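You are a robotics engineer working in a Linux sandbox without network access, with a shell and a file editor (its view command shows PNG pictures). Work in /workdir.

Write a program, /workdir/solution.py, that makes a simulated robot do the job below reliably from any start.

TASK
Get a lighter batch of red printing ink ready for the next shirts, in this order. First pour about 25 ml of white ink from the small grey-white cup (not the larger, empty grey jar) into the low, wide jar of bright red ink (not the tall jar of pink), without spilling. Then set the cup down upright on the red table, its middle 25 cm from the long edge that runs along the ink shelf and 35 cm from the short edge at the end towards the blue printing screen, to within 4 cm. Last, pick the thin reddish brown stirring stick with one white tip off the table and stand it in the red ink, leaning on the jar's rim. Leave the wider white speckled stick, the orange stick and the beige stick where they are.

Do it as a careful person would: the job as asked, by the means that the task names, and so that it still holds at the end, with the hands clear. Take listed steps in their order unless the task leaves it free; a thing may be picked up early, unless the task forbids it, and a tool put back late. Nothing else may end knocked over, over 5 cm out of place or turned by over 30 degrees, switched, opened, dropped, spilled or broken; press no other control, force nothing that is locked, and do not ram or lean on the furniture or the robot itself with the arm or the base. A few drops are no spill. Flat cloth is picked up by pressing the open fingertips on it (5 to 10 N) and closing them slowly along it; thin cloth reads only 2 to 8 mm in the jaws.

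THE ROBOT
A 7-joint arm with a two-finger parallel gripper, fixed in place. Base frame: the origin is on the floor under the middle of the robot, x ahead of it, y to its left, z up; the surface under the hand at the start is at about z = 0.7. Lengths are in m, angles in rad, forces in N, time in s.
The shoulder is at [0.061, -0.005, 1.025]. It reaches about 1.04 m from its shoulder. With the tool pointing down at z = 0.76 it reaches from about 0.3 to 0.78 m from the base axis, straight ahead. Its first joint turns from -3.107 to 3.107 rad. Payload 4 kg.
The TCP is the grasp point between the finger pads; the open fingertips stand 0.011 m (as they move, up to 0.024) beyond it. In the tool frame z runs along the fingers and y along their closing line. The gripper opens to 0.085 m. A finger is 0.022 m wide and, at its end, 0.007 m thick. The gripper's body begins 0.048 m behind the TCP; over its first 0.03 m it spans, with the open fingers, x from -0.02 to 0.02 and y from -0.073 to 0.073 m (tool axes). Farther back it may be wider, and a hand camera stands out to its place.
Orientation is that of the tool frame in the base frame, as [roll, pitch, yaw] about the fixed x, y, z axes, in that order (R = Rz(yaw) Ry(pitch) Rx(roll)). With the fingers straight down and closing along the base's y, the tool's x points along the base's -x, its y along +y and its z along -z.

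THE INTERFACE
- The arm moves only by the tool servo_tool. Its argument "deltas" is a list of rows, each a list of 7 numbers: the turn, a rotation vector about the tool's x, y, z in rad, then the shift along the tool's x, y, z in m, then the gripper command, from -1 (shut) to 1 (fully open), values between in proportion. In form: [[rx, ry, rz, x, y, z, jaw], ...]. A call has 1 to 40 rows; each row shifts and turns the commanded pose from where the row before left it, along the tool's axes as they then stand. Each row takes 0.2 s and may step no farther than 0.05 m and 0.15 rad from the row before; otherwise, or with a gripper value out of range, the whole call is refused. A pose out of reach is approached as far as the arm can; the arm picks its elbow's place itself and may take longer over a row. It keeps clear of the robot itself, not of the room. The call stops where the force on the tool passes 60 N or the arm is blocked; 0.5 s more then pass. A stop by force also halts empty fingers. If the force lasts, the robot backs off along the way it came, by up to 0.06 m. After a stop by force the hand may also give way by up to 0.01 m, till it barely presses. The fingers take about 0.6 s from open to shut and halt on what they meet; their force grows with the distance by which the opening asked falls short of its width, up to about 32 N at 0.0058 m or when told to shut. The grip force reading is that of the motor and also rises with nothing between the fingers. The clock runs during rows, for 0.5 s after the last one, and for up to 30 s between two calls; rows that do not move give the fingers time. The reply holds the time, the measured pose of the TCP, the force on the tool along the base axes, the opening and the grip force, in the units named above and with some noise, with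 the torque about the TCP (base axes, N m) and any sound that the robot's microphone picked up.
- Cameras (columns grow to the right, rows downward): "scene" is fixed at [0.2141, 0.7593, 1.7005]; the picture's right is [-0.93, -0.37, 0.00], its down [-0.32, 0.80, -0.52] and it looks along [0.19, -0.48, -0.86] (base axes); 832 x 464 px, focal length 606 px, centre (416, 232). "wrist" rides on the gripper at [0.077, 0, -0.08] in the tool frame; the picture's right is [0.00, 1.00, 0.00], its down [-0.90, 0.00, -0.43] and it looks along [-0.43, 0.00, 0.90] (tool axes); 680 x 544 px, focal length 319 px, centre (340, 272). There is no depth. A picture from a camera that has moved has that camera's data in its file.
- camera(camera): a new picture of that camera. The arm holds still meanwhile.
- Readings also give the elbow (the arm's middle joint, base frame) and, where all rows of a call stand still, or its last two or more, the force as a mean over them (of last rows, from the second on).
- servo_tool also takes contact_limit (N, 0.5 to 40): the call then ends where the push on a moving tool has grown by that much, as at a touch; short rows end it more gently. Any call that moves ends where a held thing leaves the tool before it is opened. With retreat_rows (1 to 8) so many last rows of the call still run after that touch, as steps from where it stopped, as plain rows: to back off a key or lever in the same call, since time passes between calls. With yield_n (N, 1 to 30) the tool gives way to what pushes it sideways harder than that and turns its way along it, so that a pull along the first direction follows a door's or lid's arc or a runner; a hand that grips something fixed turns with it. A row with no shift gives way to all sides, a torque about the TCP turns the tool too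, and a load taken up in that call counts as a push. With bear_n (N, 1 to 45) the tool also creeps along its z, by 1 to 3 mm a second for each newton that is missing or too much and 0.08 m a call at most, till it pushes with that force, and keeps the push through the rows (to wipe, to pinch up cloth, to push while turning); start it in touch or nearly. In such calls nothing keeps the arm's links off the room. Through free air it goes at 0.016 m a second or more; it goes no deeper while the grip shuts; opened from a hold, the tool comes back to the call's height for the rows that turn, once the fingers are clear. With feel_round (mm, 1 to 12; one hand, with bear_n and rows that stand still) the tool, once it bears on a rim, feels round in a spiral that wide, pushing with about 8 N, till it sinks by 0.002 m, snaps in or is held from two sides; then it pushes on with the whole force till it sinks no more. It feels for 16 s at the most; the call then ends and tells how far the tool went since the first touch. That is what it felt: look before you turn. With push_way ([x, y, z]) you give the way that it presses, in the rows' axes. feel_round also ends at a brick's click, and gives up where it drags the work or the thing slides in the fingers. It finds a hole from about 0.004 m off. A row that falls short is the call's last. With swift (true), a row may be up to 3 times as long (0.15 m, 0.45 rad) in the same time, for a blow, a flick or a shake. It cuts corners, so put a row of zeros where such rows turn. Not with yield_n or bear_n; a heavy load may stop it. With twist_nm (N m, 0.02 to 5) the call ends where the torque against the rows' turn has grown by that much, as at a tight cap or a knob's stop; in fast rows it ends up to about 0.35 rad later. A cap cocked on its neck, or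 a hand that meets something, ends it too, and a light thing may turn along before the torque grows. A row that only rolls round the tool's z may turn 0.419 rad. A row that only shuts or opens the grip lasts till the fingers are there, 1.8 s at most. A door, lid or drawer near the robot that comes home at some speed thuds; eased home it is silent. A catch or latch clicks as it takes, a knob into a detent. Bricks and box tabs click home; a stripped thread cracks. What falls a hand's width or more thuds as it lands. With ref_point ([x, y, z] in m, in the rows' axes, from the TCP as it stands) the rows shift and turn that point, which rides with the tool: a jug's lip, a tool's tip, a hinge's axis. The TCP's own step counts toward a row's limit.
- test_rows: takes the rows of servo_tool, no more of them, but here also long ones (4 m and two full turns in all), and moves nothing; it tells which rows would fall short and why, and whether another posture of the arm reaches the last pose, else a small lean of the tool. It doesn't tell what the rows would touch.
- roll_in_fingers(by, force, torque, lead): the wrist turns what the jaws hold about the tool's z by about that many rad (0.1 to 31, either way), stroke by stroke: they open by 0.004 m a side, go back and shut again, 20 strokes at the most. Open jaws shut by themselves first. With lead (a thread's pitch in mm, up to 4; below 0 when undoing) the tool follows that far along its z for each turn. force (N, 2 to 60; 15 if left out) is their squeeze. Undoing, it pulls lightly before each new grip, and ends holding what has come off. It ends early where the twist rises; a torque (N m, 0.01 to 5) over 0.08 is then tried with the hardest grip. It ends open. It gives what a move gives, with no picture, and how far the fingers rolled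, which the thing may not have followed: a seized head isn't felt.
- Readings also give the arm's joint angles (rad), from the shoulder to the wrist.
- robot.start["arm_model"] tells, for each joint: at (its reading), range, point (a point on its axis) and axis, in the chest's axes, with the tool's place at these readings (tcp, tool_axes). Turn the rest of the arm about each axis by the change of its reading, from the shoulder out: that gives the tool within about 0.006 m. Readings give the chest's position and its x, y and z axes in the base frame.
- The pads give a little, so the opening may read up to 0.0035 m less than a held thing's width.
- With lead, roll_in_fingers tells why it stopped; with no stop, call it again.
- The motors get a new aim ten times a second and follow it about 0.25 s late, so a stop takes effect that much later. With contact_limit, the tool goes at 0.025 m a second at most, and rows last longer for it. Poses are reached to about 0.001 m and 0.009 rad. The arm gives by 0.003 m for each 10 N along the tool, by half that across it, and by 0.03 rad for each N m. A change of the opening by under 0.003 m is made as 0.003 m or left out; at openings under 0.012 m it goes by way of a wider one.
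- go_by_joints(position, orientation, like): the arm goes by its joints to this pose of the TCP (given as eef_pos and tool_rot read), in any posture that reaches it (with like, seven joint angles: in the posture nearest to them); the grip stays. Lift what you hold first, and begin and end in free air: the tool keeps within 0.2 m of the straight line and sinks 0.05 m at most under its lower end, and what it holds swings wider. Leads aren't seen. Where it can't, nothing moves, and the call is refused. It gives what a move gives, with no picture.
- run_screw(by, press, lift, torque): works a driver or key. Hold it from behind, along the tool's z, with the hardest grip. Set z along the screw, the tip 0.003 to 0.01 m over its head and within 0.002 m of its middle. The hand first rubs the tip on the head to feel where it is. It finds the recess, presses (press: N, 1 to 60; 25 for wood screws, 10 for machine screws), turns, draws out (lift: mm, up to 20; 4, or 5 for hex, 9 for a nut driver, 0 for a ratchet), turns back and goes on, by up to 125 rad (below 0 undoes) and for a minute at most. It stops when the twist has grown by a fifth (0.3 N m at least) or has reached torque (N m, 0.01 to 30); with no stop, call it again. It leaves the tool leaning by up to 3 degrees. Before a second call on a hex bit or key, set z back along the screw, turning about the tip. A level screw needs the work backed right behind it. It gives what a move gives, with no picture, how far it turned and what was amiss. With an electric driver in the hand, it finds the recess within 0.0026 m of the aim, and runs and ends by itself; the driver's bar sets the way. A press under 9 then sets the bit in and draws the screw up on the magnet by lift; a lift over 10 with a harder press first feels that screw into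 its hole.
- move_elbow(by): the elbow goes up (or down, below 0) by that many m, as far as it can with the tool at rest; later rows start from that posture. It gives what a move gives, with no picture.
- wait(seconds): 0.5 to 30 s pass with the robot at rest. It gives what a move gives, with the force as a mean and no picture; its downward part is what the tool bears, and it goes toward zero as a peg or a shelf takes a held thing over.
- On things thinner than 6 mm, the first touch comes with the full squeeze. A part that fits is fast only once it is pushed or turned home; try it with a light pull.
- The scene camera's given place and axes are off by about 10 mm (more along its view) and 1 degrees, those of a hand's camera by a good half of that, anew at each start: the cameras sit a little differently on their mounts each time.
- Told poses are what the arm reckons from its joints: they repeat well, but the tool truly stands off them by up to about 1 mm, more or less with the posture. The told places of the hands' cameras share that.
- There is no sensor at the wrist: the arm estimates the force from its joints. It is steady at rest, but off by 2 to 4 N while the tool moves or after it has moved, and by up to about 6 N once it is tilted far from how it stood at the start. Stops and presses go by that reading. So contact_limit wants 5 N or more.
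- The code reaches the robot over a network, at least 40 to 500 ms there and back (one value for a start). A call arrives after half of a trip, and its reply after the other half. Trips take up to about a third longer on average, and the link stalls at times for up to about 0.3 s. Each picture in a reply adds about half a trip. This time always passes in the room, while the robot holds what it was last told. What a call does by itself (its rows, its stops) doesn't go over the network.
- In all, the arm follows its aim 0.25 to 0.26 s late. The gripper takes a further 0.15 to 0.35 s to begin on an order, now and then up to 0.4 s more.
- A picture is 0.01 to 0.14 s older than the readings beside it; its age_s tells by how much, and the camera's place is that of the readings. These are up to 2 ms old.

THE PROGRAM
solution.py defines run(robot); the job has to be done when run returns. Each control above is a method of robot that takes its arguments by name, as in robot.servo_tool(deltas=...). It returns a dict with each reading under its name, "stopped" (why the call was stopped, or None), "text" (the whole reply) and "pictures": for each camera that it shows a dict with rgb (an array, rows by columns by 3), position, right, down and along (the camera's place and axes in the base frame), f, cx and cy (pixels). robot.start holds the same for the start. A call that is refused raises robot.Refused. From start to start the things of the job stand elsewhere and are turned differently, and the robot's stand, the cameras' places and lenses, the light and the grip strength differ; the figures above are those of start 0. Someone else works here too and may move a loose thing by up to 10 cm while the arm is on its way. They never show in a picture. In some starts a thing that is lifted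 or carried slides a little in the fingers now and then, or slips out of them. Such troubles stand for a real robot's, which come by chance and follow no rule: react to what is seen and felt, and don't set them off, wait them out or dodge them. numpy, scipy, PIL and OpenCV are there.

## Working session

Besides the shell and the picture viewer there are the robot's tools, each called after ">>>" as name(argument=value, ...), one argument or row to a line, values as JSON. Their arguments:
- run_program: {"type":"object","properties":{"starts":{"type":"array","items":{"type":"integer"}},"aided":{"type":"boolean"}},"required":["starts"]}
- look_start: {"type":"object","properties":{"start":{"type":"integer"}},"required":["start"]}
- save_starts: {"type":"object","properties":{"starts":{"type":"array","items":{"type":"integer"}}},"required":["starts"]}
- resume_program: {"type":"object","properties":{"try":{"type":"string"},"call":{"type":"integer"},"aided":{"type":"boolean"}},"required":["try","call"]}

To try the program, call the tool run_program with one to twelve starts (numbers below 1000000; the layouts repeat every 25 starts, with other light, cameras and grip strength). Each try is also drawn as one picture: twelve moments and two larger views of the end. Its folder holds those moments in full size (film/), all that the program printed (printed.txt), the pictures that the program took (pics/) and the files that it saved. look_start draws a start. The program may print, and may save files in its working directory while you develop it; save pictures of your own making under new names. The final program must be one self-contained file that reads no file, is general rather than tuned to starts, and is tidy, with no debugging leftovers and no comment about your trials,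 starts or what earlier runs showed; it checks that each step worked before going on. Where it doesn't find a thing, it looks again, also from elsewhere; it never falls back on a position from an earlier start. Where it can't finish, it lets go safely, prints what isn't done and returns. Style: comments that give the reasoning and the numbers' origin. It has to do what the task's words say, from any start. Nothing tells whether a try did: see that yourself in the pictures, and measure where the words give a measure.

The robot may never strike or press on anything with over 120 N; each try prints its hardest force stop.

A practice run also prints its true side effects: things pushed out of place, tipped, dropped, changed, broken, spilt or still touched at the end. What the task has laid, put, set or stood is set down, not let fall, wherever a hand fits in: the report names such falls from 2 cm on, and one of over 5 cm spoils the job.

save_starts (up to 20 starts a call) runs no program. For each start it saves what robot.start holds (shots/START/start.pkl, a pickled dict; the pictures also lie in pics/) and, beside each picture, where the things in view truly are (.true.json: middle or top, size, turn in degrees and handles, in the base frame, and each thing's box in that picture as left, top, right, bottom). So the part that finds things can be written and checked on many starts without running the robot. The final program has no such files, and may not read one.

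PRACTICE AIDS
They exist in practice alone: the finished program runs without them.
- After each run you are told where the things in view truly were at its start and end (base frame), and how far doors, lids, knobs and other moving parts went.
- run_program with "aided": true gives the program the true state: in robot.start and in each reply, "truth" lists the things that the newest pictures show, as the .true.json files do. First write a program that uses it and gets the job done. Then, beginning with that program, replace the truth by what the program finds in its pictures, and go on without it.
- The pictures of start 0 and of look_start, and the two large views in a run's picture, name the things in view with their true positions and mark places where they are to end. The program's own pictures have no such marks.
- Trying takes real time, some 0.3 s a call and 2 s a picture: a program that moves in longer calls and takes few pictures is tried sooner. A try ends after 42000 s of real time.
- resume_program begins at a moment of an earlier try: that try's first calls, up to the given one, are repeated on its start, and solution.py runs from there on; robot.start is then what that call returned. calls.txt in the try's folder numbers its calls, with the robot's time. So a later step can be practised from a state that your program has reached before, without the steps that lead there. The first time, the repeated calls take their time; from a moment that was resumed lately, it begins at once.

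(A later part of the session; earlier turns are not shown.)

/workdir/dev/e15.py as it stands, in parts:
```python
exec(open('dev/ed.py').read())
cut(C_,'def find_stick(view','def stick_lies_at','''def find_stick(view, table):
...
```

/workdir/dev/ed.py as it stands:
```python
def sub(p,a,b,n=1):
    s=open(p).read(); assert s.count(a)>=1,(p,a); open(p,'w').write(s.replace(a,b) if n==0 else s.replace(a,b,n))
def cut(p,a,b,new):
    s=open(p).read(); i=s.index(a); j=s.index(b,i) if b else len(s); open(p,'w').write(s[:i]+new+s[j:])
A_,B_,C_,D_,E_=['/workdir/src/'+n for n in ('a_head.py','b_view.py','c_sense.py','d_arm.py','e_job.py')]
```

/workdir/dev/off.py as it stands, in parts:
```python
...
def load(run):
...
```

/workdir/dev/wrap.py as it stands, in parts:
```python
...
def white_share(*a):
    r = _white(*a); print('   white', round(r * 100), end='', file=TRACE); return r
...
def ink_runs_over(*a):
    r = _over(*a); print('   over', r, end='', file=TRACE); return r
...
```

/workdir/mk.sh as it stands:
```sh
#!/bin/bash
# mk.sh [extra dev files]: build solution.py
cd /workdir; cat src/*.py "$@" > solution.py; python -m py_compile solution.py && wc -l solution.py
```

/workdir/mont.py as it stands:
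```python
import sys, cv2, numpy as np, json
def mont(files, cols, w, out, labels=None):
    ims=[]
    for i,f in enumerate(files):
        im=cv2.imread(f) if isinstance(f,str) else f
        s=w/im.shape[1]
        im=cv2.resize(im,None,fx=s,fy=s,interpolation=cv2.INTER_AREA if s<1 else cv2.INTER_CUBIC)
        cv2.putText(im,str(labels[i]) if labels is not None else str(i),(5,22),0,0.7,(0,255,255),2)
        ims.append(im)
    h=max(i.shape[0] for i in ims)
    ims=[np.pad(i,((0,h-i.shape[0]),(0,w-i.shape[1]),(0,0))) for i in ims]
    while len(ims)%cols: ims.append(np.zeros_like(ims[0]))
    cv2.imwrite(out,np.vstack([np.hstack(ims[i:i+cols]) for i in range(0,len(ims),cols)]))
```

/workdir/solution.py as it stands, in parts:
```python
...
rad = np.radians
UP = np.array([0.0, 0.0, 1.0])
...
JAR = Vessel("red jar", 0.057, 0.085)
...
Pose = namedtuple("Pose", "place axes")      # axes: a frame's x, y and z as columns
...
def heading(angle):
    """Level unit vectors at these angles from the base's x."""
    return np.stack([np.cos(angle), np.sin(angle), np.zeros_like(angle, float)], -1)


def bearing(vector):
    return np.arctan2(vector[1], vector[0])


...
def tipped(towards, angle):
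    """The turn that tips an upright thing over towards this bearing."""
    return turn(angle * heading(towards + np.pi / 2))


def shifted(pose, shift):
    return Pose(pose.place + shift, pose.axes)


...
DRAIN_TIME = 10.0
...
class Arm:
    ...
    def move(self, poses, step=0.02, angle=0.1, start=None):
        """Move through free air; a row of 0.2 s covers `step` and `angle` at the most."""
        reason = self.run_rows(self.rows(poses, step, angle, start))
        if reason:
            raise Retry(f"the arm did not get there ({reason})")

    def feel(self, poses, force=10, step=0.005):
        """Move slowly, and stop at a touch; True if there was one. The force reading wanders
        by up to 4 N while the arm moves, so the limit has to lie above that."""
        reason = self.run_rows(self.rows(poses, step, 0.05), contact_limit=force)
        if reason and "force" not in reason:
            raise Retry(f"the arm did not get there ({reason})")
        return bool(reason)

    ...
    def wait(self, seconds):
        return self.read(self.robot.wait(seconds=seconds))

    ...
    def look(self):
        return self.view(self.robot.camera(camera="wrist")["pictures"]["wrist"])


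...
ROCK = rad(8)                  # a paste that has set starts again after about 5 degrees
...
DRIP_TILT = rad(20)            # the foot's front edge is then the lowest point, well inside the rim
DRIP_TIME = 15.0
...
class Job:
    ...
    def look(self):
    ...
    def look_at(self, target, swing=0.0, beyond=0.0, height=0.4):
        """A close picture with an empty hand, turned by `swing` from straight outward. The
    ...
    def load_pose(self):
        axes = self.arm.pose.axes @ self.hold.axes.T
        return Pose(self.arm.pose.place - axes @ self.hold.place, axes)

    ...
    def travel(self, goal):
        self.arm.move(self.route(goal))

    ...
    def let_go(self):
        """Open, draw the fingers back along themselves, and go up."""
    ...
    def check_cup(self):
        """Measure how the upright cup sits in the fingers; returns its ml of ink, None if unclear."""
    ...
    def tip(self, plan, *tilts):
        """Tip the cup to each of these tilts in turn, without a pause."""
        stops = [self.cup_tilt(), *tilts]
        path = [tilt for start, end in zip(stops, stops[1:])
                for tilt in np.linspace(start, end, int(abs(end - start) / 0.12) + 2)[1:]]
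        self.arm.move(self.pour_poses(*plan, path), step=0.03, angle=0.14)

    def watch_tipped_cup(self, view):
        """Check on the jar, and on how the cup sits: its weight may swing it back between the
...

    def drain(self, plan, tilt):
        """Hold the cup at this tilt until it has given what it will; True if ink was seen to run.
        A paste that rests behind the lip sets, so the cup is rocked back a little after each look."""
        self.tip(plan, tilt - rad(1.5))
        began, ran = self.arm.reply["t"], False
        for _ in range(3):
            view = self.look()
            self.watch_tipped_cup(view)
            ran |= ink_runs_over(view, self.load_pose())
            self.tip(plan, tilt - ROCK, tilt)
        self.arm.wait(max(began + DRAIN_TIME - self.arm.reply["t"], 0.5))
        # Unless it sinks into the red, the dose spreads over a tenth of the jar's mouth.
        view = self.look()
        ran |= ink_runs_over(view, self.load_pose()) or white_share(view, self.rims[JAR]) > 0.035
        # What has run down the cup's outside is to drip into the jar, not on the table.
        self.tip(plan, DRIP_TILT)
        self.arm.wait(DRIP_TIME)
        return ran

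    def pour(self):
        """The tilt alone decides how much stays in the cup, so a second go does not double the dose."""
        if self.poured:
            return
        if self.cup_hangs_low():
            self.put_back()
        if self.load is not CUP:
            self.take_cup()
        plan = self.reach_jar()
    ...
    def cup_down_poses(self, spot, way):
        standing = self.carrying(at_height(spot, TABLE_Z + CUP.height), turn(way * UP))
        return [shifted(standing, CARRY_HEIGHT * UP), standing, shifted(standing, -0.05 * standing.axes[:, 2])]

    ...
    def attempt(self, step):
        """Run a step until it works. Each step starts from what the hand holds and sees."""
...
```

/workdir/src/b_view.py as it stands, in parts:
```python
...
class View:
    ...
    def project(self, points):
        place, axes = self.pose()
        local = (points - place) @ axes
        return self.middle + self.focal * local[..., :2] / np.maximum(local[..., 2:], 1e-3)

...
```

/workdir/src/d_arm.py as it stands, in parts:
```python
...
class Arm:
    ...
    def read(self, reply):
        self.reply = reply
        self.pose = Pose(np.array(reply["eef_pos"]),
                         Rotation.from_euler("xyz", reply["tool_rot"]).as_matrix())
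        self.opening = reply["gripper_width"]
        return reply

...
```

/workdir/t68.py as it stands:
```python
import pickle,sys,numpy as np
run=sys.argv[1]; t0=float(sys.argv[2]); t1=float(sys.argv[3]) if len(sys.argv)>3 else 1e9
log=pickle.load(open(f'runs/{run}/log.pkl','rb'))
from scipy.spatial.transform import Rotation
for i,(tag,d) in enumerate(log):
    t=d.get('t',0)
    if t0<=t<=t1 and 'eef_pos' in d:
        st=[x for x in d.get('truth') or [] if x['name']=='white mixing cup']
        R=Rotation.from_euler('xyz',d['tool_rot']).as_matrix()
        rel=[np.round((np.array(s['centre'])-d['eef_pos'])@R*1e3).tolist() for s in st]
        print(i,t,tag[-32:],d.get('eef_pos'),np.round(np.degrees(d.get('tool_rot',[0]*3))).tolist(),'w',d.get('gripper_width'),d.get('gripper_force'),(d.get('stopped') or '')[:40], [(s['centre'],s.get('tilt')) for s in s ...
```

>>> run_program(
  starts=[127,130,177,179,186],
  aided=true,
)

```text
start 127: the program ran to its end; ended at 175 s after 80 calls; force stops 0; side effects: none; picture: runs/031_start127/film.png
truly, at the start (base frame, m): white mixing cup middle [0.414, 0.419, 0.747], turned 52.0 degrees; red ink jar middle [0.624, 0.405, 0.743], turned -70.0 degrees; folding table top [0.58, 0.297, 0.7], turned -45.0 degrees; stirring stick middle [0.652, 0.073, 0.702], turned -45.0 degrees; sponge middle [0.274, 0.394, 0.718]; paper sheet middle [0.292, 0.394, 0.7], its own corners [[0.202, 0.314, 0.7], [0.352, 0.29, 0.7], [0.381, 0.474, 0.7], [0.231, 0.498, 0.7]], 100% lying open
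truly, at the end (base frame, m): white mixing cup middle [0.756, 0.304, 0.747], turned 37.0 degrees; red ink jar middle [0.624, 0.405, 0.743], turned -70.0 degrees; folding table top [0.58, 0.297, 0.7], turned -45.0 degrees; stirring stick middle [0.652, 0.073, 0.702], turned -45.0 degrees; red jar top [0.624, 0.405, 0.704], turned -70.0 degrees; stirring stick middle [0.743, 0.542, 0.811], turned 179.0 degrees; green jar middle [0.742, 0.526, 0.78], turned -45.0 degrees; blue jar middle [0.843, 0.483, 0.778], turned -45.0 degrees; stirring stick middle [0.881, 0.378, 0.757], turned -86.0 degrees; pink jar middle [0.646, 0.584, 0.778], turned -45.0 degrees; yellow mixing cup middle [0.924, 0.382, 0.729], turned -45.0 degrees; oil pouch middle [0.915, 0.163, 0.802], turned -45.0 degrees; orange jar middle [1.057, 0.291, 0.763], turned -45.0 degrees; dried-out jar middle [1.032, 0.775, 0.874], turned -45.0 degrees; empty grey jar middle [0.444, 0.678, 0.766], turned -45.0 degrees
end at 174.3 calls 78 low elbow 1.0609

start 130: the program ran to its end; ended at 229 s after 99 calls; force stops 0; side effects: none; picture: runs/031_start130/film.png
truly, at the start (base frame, m): white mixing cup middle [0.268, 0.329, 0.747], turned -146.0 degrees; red ink jar middle [0.447, 0.422, 0.743], turned 35.0 degrees; folding table top [0.403, 0.333, 0.7], turned -45.0 degrees; stirring stick middle [0.475, 0.108, 0.702], turned -45.0 degrees; sponge middle [0.097, 0.429, 0.718]; paper sheet middle [0.115, 0.429, 0.7], its own corners [[0.026, 0.349, 0.7], [0.176, 0.326, 0.7], [0.205, 0.509, 0.7], [0.055, 0.533, 0.7]], 100% lying open; open mixing tub middle [0.01, 0.612, 0.748], turned -45.0 degrees; flat stick middle [-0.074, 0.588, 0.702], turned 46.0 degrees; empty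 grey jar middle [0.267, 0.713, 0.766], turned -45.0 degrees
truly, at the end (base frame, m): white mixing cup middle [0.595, 0.35, 0.747], turned -105.0 degrees; red ink jar middle [0.447, 0.422, 0.743], turned 35.0 degrees; folding table top [0.403, 0.333, 0.7], turned -45.0 degrees; stirring stick middle [0.475, 0.108, 0.702], turned -45.0 degrees; oil pouch middle [0.739, 0.198, 0.802], turned -45.0 degrees; stirring stick middle [0.704, 0.413, 0.757], turned -86.0 degrees; orange jar middle [0.88, 0.326, 0.763], turned -45.0 degrees; yellow mixing cup middle [0.747, 0.417, 0.729], turned -45.0 degrees; blue jar middle [0.667, 0.519, 0.778], turned -45.0 degrees; stirring stick middle [0.566, 0.577, 0.811], turned 179.0 degrees; green jar middle [0.565, 0.562, 0.78], turned -45.0 degrees; stirring stick middle [1.048, 0.62, 0.9], turned -110.0 degrees
Setback: too little ink has run out.
end at 228.3 calls 97 low elbow 1.141

start 177: the program ran to its end; ended at 190 s after 91 calls; force stops 0; side effects: none; picture: runs/031_start177/film.png
truly, at the start (base frame, m): white mixing cup middle [0.414, 0.419, 0.747], turned 52.0 degrees; red ink jar middle [0.624, 0.405, 0.743], turned -70.0 degrees; folding table top [0.58, 0.297, 0.7], turned -45.0 degrees; stirring stick middle [0.652, 0.072, 0.702], turned -45.0 degrees; red jar top [0.624, 0.405, 0.704], turned -70.0 degrees; open mixing tub middle [0.187, 0.576, 0.748], turned -45.0 degrees; sponge middle [0.274, 0.394, 0.718]; flat stick middle [0.103, 0.553, 0.702], turned 46.0 degrees; paper sheet middle [0.292, 0.394, 0.7], its own corners [[0.202, 0.314, 0.7], [0.353, 0.29, 0.7], [0.382, 0.474, 0.7], [0.232, 0.498, 0.7]], 100% lying open
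truly, at the end (base frame, m): white mixing cup middle [0.752, 0.288, 0.747], turned 38.0 degrees; red ink jar middle [0.624, 0.405, 0.743], turned -70.0 degrees; folding table top [0.58, 0.297, 0.7], turned -45.0 degrees; stirring stick middle [0.652, 0.072, 0.702], turned -45.0 degrees; red jar top [0.624, 0.405, 0.704], turned -70.0 degrees; oil pouch middle [0.915, 0.162, 0.802], turned -45.0 degrees; stirring stick middle [0.881, 0.377, 0.757], turned -86.0 degrees; orange jar middle [1.057, 0.291, 0.763], turned -45.0 degrees; yellow mixing cup middle [0.924, 0.381, 0.729], turned -45.0 degrees; blue jar middle [0.844, 0.483, 0.778], turned -45.0 degrees; stirring stick middle [0.743, 0.542, 0.811], turned 179.0 degrees; green jar middle [0.742, 0.526, 0.78], turned -45.0 degrees
Setback: the cup is not where it was.
end at 189.2 calls 89 low elbow 1.195

start 179: the program ran to its end; ended at 170 s after 81 calls; force stops 0; side effects: none; picture: runs/031_start179/film.png
truly, at the start (base frame, m): white mixing cup middle [0.565, 0.543, 0.747], turned 36.0 degrees; red ink jar middle [0.68, 0.412, 0.743], turned 73.0 degrees; folding table top [0.615, 0.333, 0.7], turned -45.0 degrees; stirring stick middle [0.688, 0.108, 0.702], turned -45.0 degrees
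truly, at the end (base frame, m): white mixing cup middle [0.8, 0.347, 0.747], turned 15.0 degrees; red ink jar middle [0.68, 0.412, 0.743], turned 73.0 degrees; folding table top [0.615, 0.333, 0.7], turned -45.0 degrees; stirring stick middle [0.688, 0.108, 0.702], turned -45.0 degrees; oil pouch middle [0.951, 0.198, 0.802], turned -45.0 degrees; stirring stick middle [0.916, 0.413, 0.757], turned -86.0 degrees; yellow mixing cup middle [0.959, 0.417, 0.729], turned -45.0 degrees; orange jar middle [1.092, 0.326, 0.763], turned -45.0 degrees; blue jar middle [0.879, 0.519, 0.778], turned -45.0 degrees; stirring stick middle [0.778, 0.577, 0.811], turned 179.0 degrees; green jar middle [0.778, 0.562, 0.78], turned -45.0 degrees
end at 169.5 calls 80 low elbow 1.179

start 186: the program ran to its end; ended at 184 s after 79 calls; force stops 0; side effects: none; picture: runs/031_start186/film.png
truly, at the start (base frame, m): white mixing cup middle [0.322, 0.401, 0.747], turned -42.0 degrees; red ink jar middle [0.551, 0.42, 0.743], turned -83.0 degrees; folding table top [0.474, 0.333, 0.7], turned -45.0 degrees; stirring stick middle [0.546, 0.108, 0.702], turned -45.0 degrees; sponge middle [0.167, 0.429, 0.718]; open mixing tub middle [0.081, 0.612, 0.748], turned -45.0 degrees; paper sheet middle [0.186, 0.429, 0.7], its own corners [[0.096, 0.349, 0.7], [0.246, 0.326, 0.7], [0.275, 0.509, 0.7], [0.125, 0.533, 0.7]], 100% lying open; flat stick middle [-0.003, 0.588, 0.702], turned 46.0 degrees
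truly, at the end (base frame, m): white mixing cup middle [0.657, 0.346, 0.747], turned -25.0 degrees; red ink jar middle [0.551, 0.42, 0.743], turned -83.0 degrees; folding table top [0.474, 0.333, 0.7], turned -45.0 degrees; stirring stick middle [0.546, 0.108, 0.702], turned -45.0 degrees; oil pouch middle [0.809, 0.198, 0.802], turned -45.0 degrees; stirring stick middle [0.775, 0.413, 0.757], turned -86.0 degrees; orange jar middle [0.951, 0.326, 0.763], turned -45.0 degrees; yellow mixing cup middle [0.818, 0.417, 0.729], turned -45.0 degrees; blue jar middle [0.737, 0.519, 0.778], turned -45.0 degrees; stirring stick middle [0.637, 0.577, 0.811], turned 179.0 degrees; green jar middle [0.636, 0.562, 0.78], turned -45.0 degrees
end at 183.8 calls 78 low elbow 1.217
```

```bash
cd /workdir && grep -v "see:\|search" runs/031_start130/trace.txt | cut -c1-170 | head -30; cat > t92.py <<'EOF'
exec(open('dev/off.py').read())
from mont import mont
run=sys.argv[1]; t0=float(sys.argv[2]); t1=float(sys.argv[3])
V,S,m=load(run); ims=[];lab=[]
for v in V:
    if t0<=v.read['t']<=t1:
        ims.append((255*(v.rgb[40:440,140:540,::-1]/255)**0.8).astype(np.uint8).copy()); lab.append(f"{v.read['t']}")
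mont(ims,5,360,'v/m.png',lab)
EOF
```

```text
[54.9] calibrate: ('mount', [3.5, 2.0, -8.2], [0.19, 0.2, 0.08], [2.2, 1.3, 1.8], [2.3, 0.8, 2.2])
[54.9] find_spot: ('uv', [122.9, 147.1], 'half', [593.1, 309.2])
[77.7] choose: ('take the cup', [1], 'az', 55, 'room', 43.7, 'stretch', 0.9)
[94.0] check_cup: ('hold', [-0.6, -0.8, -20.4], 'ml', 139.2, 'w', 0.08, 32.6, ([1.6, -0.0, 1.2], 0))
[97.8] check_cup: ('hold', [-0.6, -0.8, -20.3], 'ml', 139.5, 'w', 0.08, 32.4, ([1.2, 0.0, 1.1], 1))
[97.8] choose: ('pour', [3, -20], 'az', 46, 'room', 30.1, 'stretch', 0.0)
[100.9] check_cup: ('hold', [1.3, -0.7, -19.6], 'ml', 140.0, 'w', 0.0792, 30.4, ([1.7, 0.1, 1.2], 2))
   match 0.99[105.2] watch_tipped_cup: ('paste', 'tilt', 54.65, 'true', 54, [1.7, -0.1, -20.5], 0.0792)
   match 0.93[107.2] watch_tipped_cup: ('paste', 'tilt', 72.54, 'true', 73, [2.0, -0.5, -20.3], 0.0787)
   over False   match 0.95[109.2] watch_tipped_cup: ('paste', 'tilt', 72.26, 'true', 73, [1.7, -1.0, -20.3], 0.0781)
   over False   match 0.97[111.4] watch_tipped_cup: ('paste', 'tilt', 75.85, 'true', 76, [1.3, -0.7, -19.8], 0.0781)
   over False   over False   white 0[136.6] drain: (np.False_, 'aim', 75.96, 'fill', 139.2)
[140.9] choose: ('pour', [-7, -20], 'az', 46, 'room', 28.4, 'stretch', 0.0)
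[143.6] check_cup: ('hold', [2.2, -0.8, -17.8], 'ml', None, 'w', 0.0776, 31.8, ([0.1, 0.7, 0.5], 3))
   match 0.99[147.7] watch_tipped_cup: ('paste', 'tilt', 52.86, 'true', 52, [2.9, -1.1, -18.8], 0.0776)
   match 0.98[150.1] watch_tipped_cup: ('paste', 'tilt', 76.89, 'true', 76, [2.6, -1.0, -18.9], 0.0776)
   over True   match 0.84[152.0] watch_tipped_cup: ('paste', 'tilt', 78.77, 'true', 76, [2.1, 0.5, -17.4], 0.0776)
   over True   match 0.78[154.2] watch_tipped_cup: ('paste', 'tilt', 78.4, 'true', 76, [2.2, 0.5, -17.6], 0.0776)
   over True   over True[179.8] drain: (np.True_, 'aim', 78.11, 'fill', 139.2)
[184.7] check_cup: ('hold', [2.2, -0.2, -18.4], 'ml', None, 'w', 0.0776, 32.0, ([0.9, -0.1, 1.6], 3))
[210.5] stop in _run_module_as_main/_run_code/_run/feel: stopped in row 3: the force on the tool changed by as much a [0.5963, 0.3511, 0.7798]
```

```bash
cd /workdir && python3 t92.py 031_start130 105 162; python3 t68.py 031_start130 100 162 | cut -c1-200
```

```text
39 100.9 reach_jar/reach_jar/travel/move [0.3095, 0.4144, 0.8836] [180.0, -40.0, 3.0] w 0.0792 30.4  [([0.307, 0.415, 0.855], 2)] [[-20.0, -1.0, 20.0]]
42 105.2 attempt/pour/tip/move [0.4198, 0.4307, 0.8736] [-164.0, 13.0, -0.0] w 0.0792 30.3  [([0.394, 0.437, 0.859], 54)] [[-22.0, -0.0, 21.0]]
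44 107.2 pour/drain/tip/move [0.4281, 0.428, 0.8562] [-157.0, 32.0, 2.0] w 0.0787 29.5  [([0.4, 0.436, 0.85], 73)] [[-20.0, -0.0, 22.0]]
46 109.2 pour/drain/tip/move [0.4293, 0.4271, 0.8547] [-156.0, 36.0, 3.0] w 0.0781 27.0  [([0.401, 0.435, 0.848], 73)] [[-19.0, 0.0, 24.0]]
48 111.4 pour/drain/tip/move [0.4295, 0.4265, 0.8555] [-155.0, 39.0, 5.0] w 0.0781 27.3  [([0.401, 0.434, 0.851], 76)] [[-19.0, -0.0, 23.0]]
50 113.5 pour/drain/tip/move [0.4293, 0.4275, 0.8554] [-154.0, 39.0, 6.0] w 0.0781 26.9  [([0.401, 0.435, 0.851], 76)] [[-18.0, -0.0, 23.0]]
51 118.0 attempt/pour/drain/wait [0.4292, 0.4274, 0.8551] [-154.0, 39.0, 6.0] w 0.0781 26.3  [([0.401, 0.435, 0.85], 76)] [[-18.0, -0.0, 24.0]]
53 120.9 pour/drain/tip/move [0.4152, 0.4321, 0.8889] [-173.0, -14.0, 1.0] w 0.0776 31.9  [([0.403, 0.435, 0.861], 17)] [[-18.0, -0.0, 24.0]]
54 136.6 attempt/pour/drain/wait [0.415, 0.4323, 0.8884] [-173.0, -14.0, 1.0] w 0.0776 32.0  [([0.403, 0.435, 0.861], 17)] [[-18.0, -0.0, 24.0]]
55 138.2 attempt/pour/tip/move [0.4189, 0.4304, 0.8794] [180.0, -33.0, 4.0] w 0.0776 32.1  [([0.417, 0.431, 0.85], 3)] [[-17.0, -1.0, 24.0]]
56 139.9 _run/attempt/recover/wait [0.4192, 0.4305, 0.8798] [180.0, -33.0, 4.0] w 0.0776 31.8  [([0.417, 0.431, 0.85], 4)] [[-18.0, -1.0, 24.0]]
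57 140.9 _run/attempt/recover/rise [0.4193, 0.43, 0.8855] [180.0, -33.0, 4.0] w 0.0776 31.8  [([0.418, 0.43, 0.856], 4)] [[-17.0, -0.0, 24.0]]
58 143.6 reach_jar/reach_jar/travel/move [0.3094, 0.4376, 0.8847] [180.0, -32.0, -6.0] w 0.0776 31.8  [([0.307, 0.438, 0.855], 3)] [[-18.0, -0.0, 24.0]]
61 147.7 attempt/pour/tip/move [0.4244, 0.4345, 0.8735] [-163.0, 19.0, -9.0] w 0.0776 31.9  [([0.401, 0.445, 0.857], 52)] [[-18.0, 0.0, 25.0]]
63 150.1 pour/drain/tip/move [0.4328, 0.4299, 0.854] [-153.0, 42.0, -3.0] w 0.0776 31.6  [([0.405, 0.442, 0.85], 76)] [[-19.0, 0.0, 24.0]]
65 152.0 pour/drain/tip/move [0.4328, 0.43, 0.8536] [-153.0, 43.0, -3.0] w 0.0776 32.0  [([0.405, 0.442, 0.85], 77)] [[-18.0, 0.0, 24.0]]
67 154.2 pour/drain/tip/move [0.4353, 0.4297, 0.8532] [-153.0, 42.0, -3.0] w 0.0776 31.4  [([0.407, 0.442, 0.849], 76)] [[-19.0, 1.0, 25.0]]
69 156.3 pour/drain/tip/move [0.4342, 0.4296, 0.8548] [-153.0, 42.0, -3.0] w 0.0776 32.2  [([0.407, 0.443, 0.85], 76)] [[-18.0, -0.0, 25.0]]
70 160.9 attempt/pour/drain/wait [0.4342, 0.4296, 0.8548] [-153.0, 42.0, -3.0] w 0.0776 31.5  [([0.407, 0.443, 0.85], 76)] [[-18.0, -1.0, 25.0]]
```

View /workdir/v/m.png

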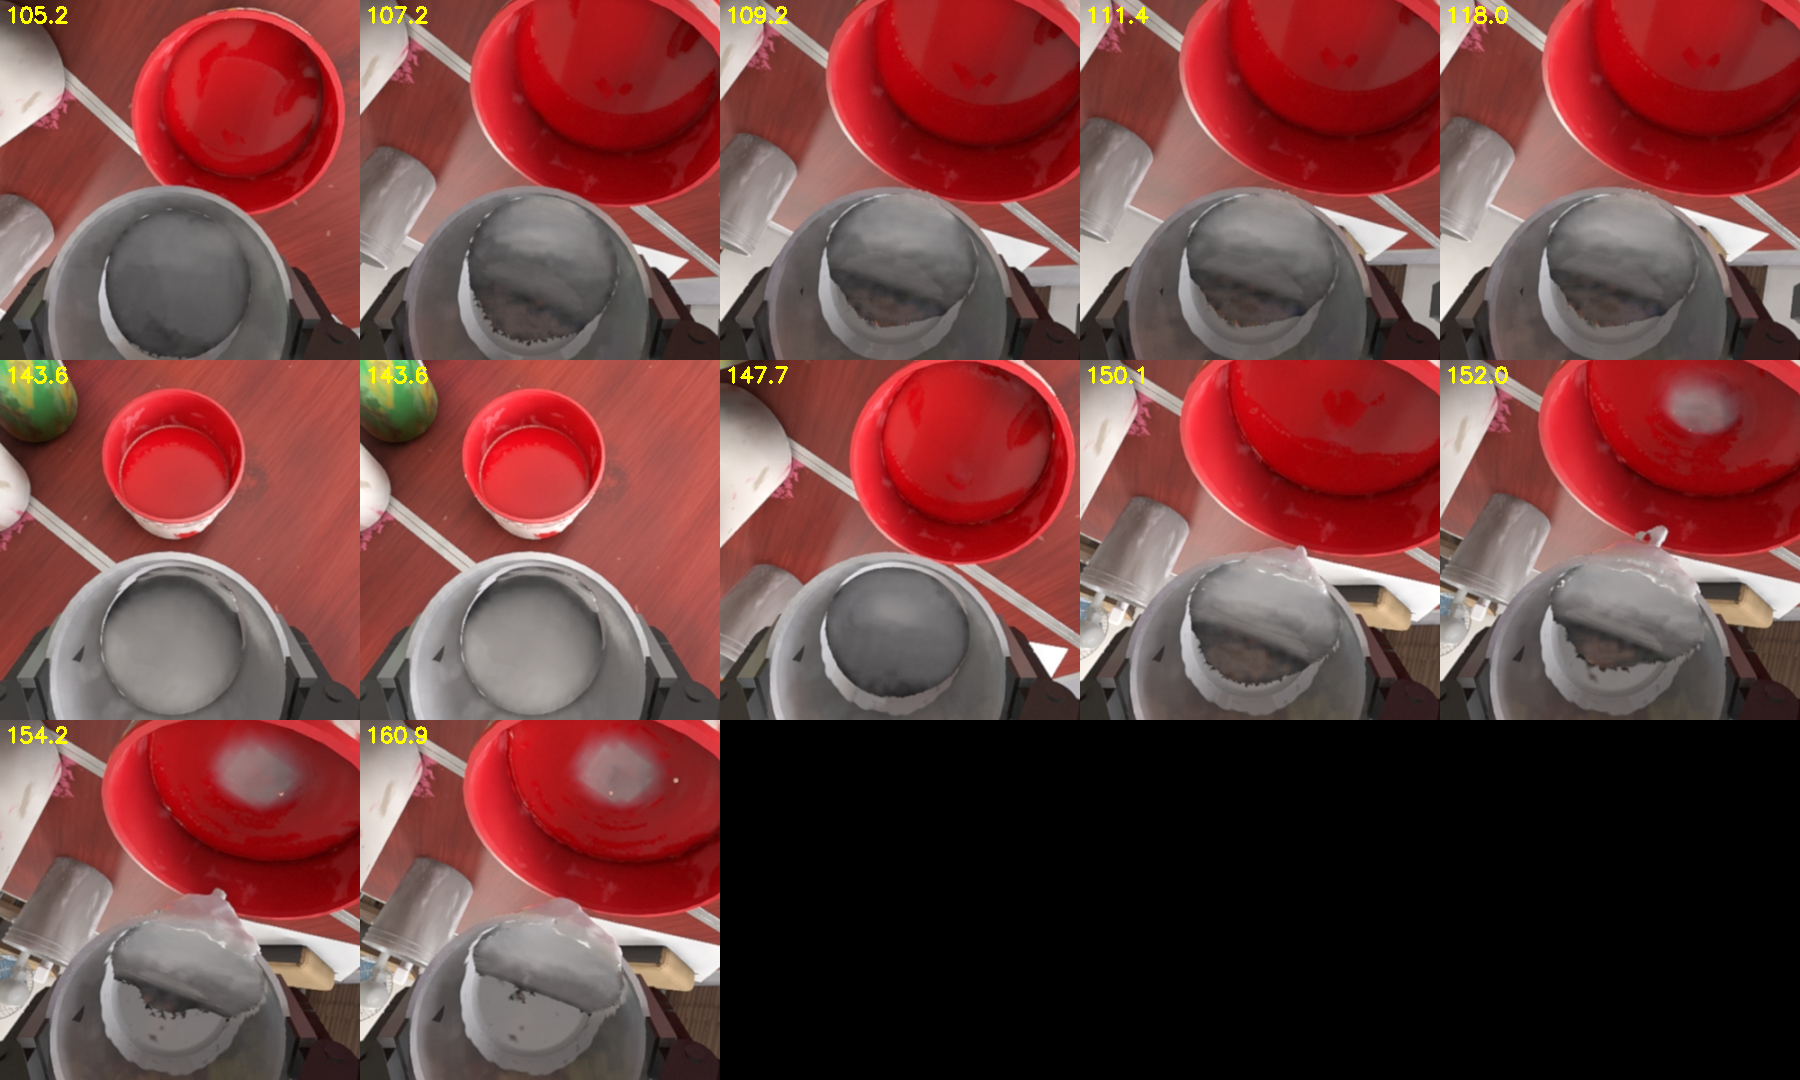

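```bash
cd /workdir && cat > t93.py <<'EOF'
exec(open('dev/off.py').read())
from mont import mont
ims=[];lab=[]
for run in sys.argv[1:]:
    V,S,m=load(run)
    I=[k for k,v in enumerate(V) if 'set_cup_down/check_cup' in v.tag or 'set_cup_down/check_cup/check_cup' in v.tag or (v.read['t']>100 and 'check_cup' in v.tag and 'take_cup' not in v.tag and 'reach_jar' not in v.tag)][:2]
    for k in I:
        v=V[k]; ims.append((255*(v.rgb[230:430,220:460,::-1]/255)**0.7).astype(np.uint8).copy()); lab.append(f"{run[1:3]} {run[9:]} {v.read['t']}")
    v=V[I[-1]+1]; im=(255*(v.rgb[222:322,280:400,::-1]/255)**0.7).astype(np.uint8).copy(); ims.append(im); lab.append('down')
mont(ims,6,300,'v/m.png',lab)
EOF
python3 t93.py 023_start127 027_start127 022_start130 021_start111 022_start127 022_start131 027_start152 023_start130
```

```text
(no output)
```

View /workdir/v/m.png

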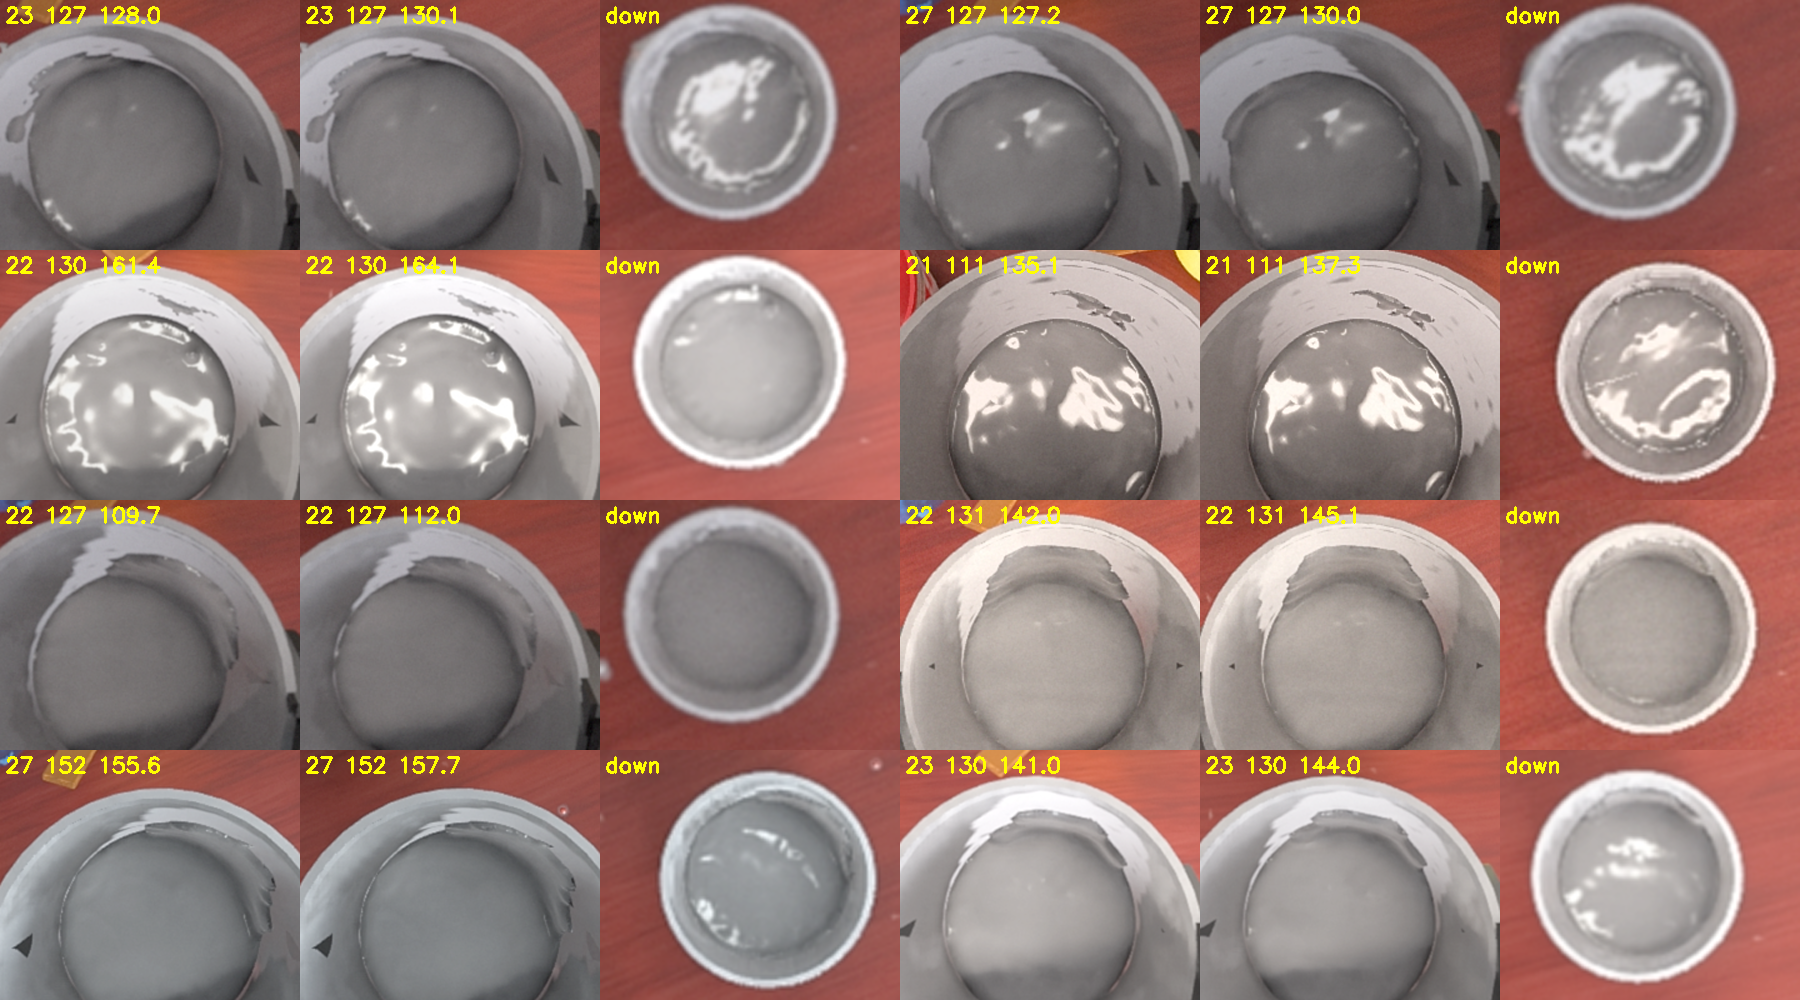

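```bash
cd /workdir && cat > t91.py <<'EOF'
exec(open('dev/off.py').read())
from mont import mont
ims=[];lab=[]
for run in sys.argv[1:]:
    V,S,m=load(run)
    for v in V[-5:-2]:
        ims.append((255*(v.rgb[200:440,200:480,::-1]/255)**0.7).astype(np.uint8).copy()); lab.append(f"{run[9:]} {v.read['t']}")
    for v in V[-2:]:
        t=[t for t in v.truth if t['name']=='white mixing cup'][0]; x,y=v.project(np.array(t['centre'])).astype(int)
        ims.append(np.pad((255*(v.rgb[...,::-1]/255)**0.7).astype(np.uint8),((99,99),(99,99),(0,0)))[y+99-65:y+99+55,x+99-70:x+99+70].copy()); lab.append('end')
mont(ims,5,330,'v/m.png',lab)
EOF
python3 t91.py 031_start127 031_start130 031_start177 031_start179 031_start186; grep "'pour'" runs/031*/trace.txt | cut -c1-80
```

```text
runs/031_start127/trace.txt:[86.3] choose: ('pour', [83, 40], 'az', 31, 'room', 
runs/031_start130/trace.txt:[97.8] choose: ('pour', [3, -20], 'az', 46, 'room', 
runs/031_start130/trace.txt:[140.9] choose: ('pour', [-7, -20], 'az', 46, 'room'
runs/031_start177/trace.txt:[104.8] choose: ('pour', [-7, -40], 'az', 35, 'room'
runs/031_start179/trace.txt:[87.2] choose: ('pour', [-19, -40], 'az', 33, 'room'
runs/031_start186/trace.txt:[85.9] choose: ('pour', [-23, -20], 'az', 40, 'room'
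```

View /workdir/v/m.png

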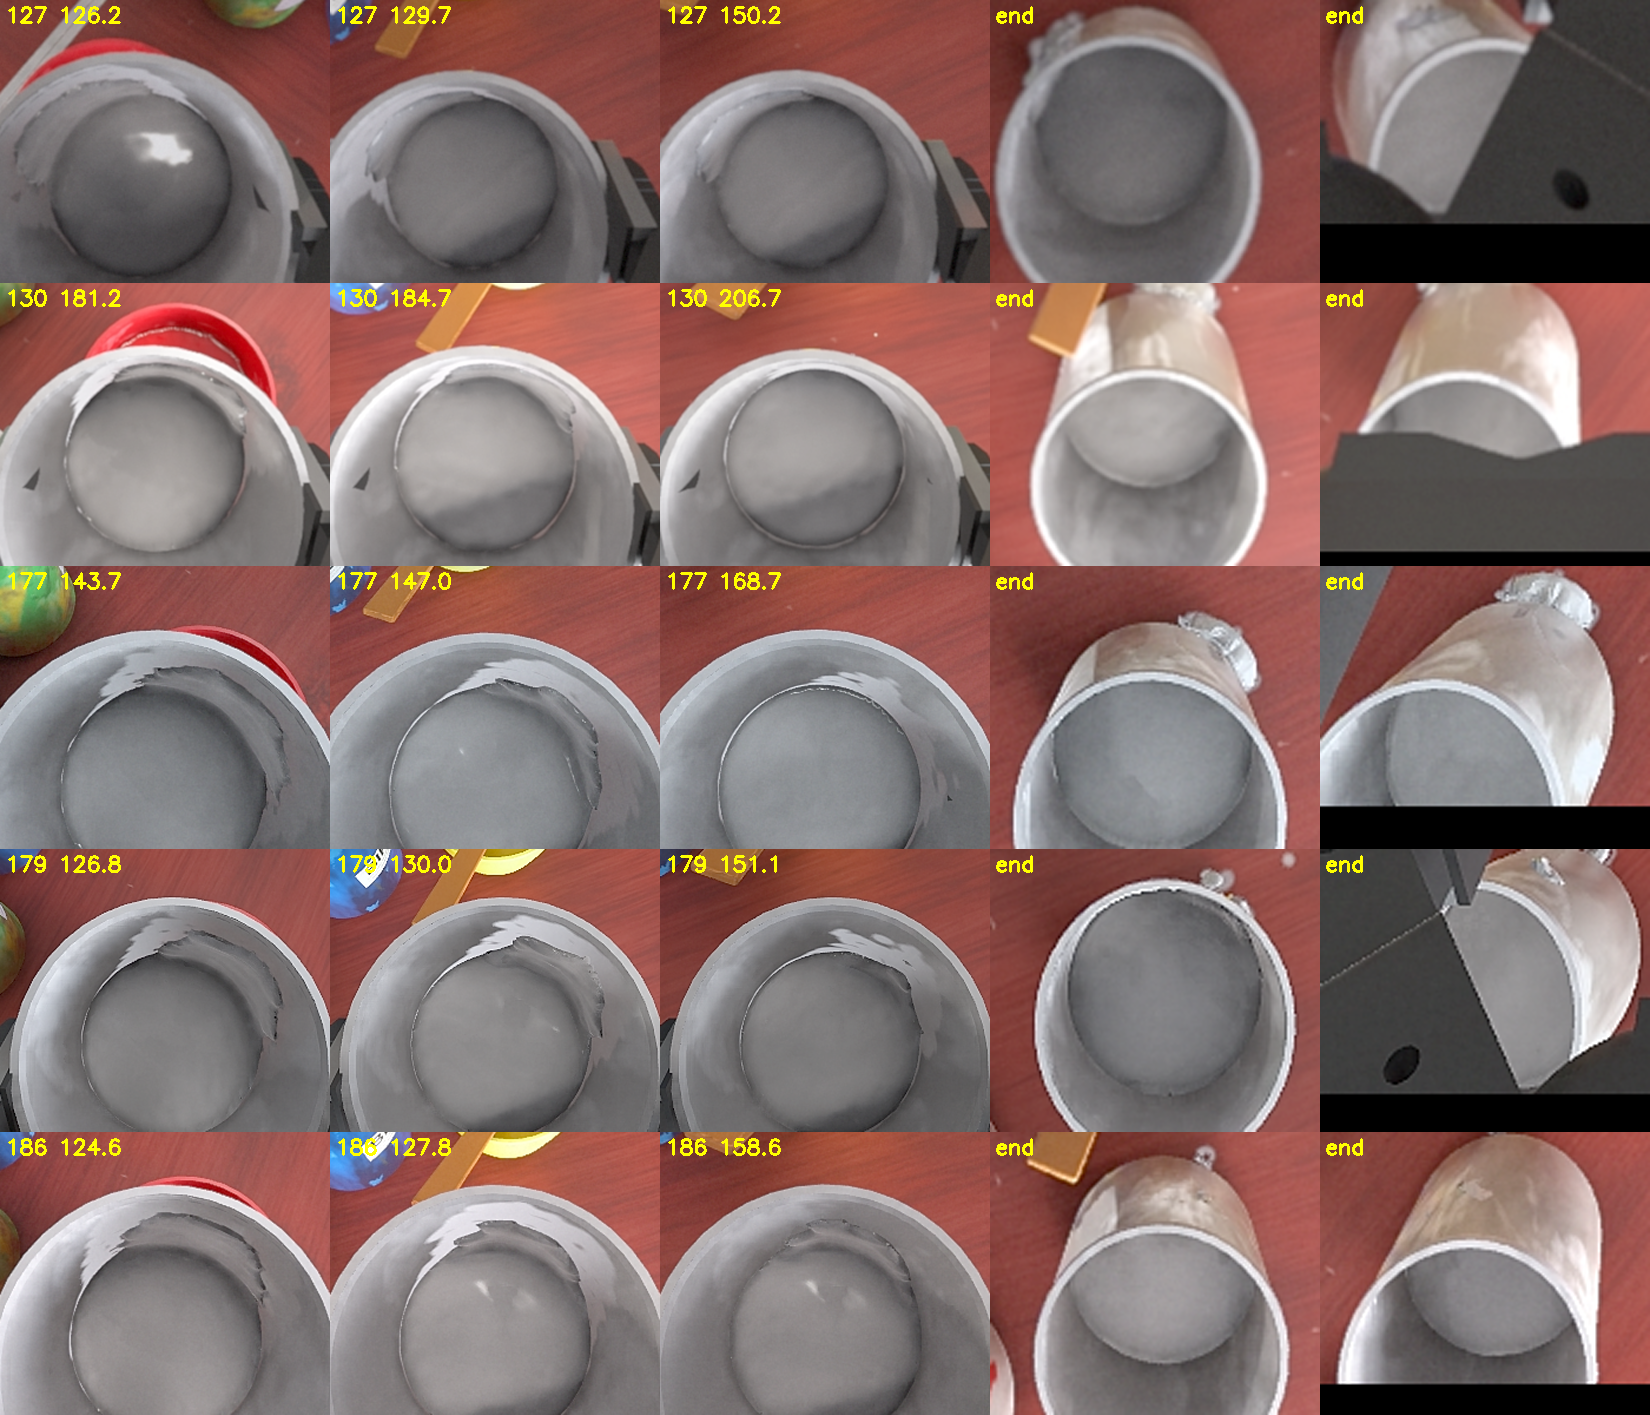

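```bash
cd /workdir && cat > dev/e16.py <<'EOF'
exec(open('dev/ed.py').read())
cut(E_,'    def drain(self, plan, tilt):','    def pour(self):','''    def drain(self, plan, tilt):
        """Hold the cup at this tilt until it has given what it will; True if ink was seen to run.
        A paste that rests behind the lip sets, so the cup is rocked back a little after each look,
        and twice as far in a second round if that has not started it."""
        self.tip(plan, tilt - rad(1.5))
        for rock in (ROCK, 2 * ROCK):
            began, ran = self.arm.reply["t"], False
            for _ in range(3):
                view = self.look()
                self.watch_tipped_cup(view)
                # Unless it sinks into the red, the dose spreads over a tenth of the jar's mouth.
                ran |= ink_runs_over(view, self.load_pose()) or white_share(view, self.rims[JAR]) > 0.035
                self.tip(plan, tilt - rock, tilt)
            if ran:
                self.arm.wait(max(began + DRAIN_TIME - self.arm.reply["t"], 0.5))
                self.shed(plan, tilt)
                return True
        return False

    def shed(self, plan, tilt):
        # What has run down the cup's outside is to drip into the jar, not on the table.
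        self.tip(plan, DRIP_TILT)
        self.arm.wait(DRIP_TIME)

''')
EOF
python3 dev/e16.py
cat > dev/x_jolt.py <<'EOF'

PLAN = []
_reach = Job.reach_jar
def reach_jar(self):
    p = _reach(self); PLAN[:] = p; return p
Job.reach_jar = reach_jar
def shed(self, plan, tilt):
    self.arm.look()
    for _ in range(4):
        self.tip(plan, *[tilt - rad(24), tilt - rad(12)] * 4)
        self.arm.look()
Job.shed = shed
def _run(robot):
    job = Job(robot); arm = job.arm
    for step in (job.survey, job.pour): job.attempt(step)
    arm.look()
    way = bearing(job.spot) - PLAN[1] / 2
    above, standing, _ = job.cup_down_poses(job.spot - 0.05 * heading(bearing(job.spot)), way)
    job.travel(above); job.check_cup()
    spot = job.spot - 0.05 * heading(bearing(job.spot))
    standing = job.cup_down_poses(spot, way)[1]
    low = shifted(standing, 0.03 * UP)
    arm.move([low], step=0.015)
    lean = Pose(low.place, tipped(way, rad(10)) @ low.axes)
    arm.move([lean, low] * 14, angle=0.06)
    arm.look()
    arm.move([Pose(standing.place + 0.012 * UP, lean.axes), shifted(standing, 0.004 * UP)])
    arm.feel([shifted(standing, -0.012 * UP)], 6, 0.003)
    job.let_go()
    job.look_at(spot, PLAN[1] / 2, beyond=0.09, height=0.33)
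    job.look_at(spot, PLAN[1] / 2, beyond=0.15, height=0.35)
EOF
./mk.sh dev/wrap.py dev/x_jolt.py && python3 -c "import ast;ast.parse(open('solution.py').read())"
```

```text
1560 solution.py
```

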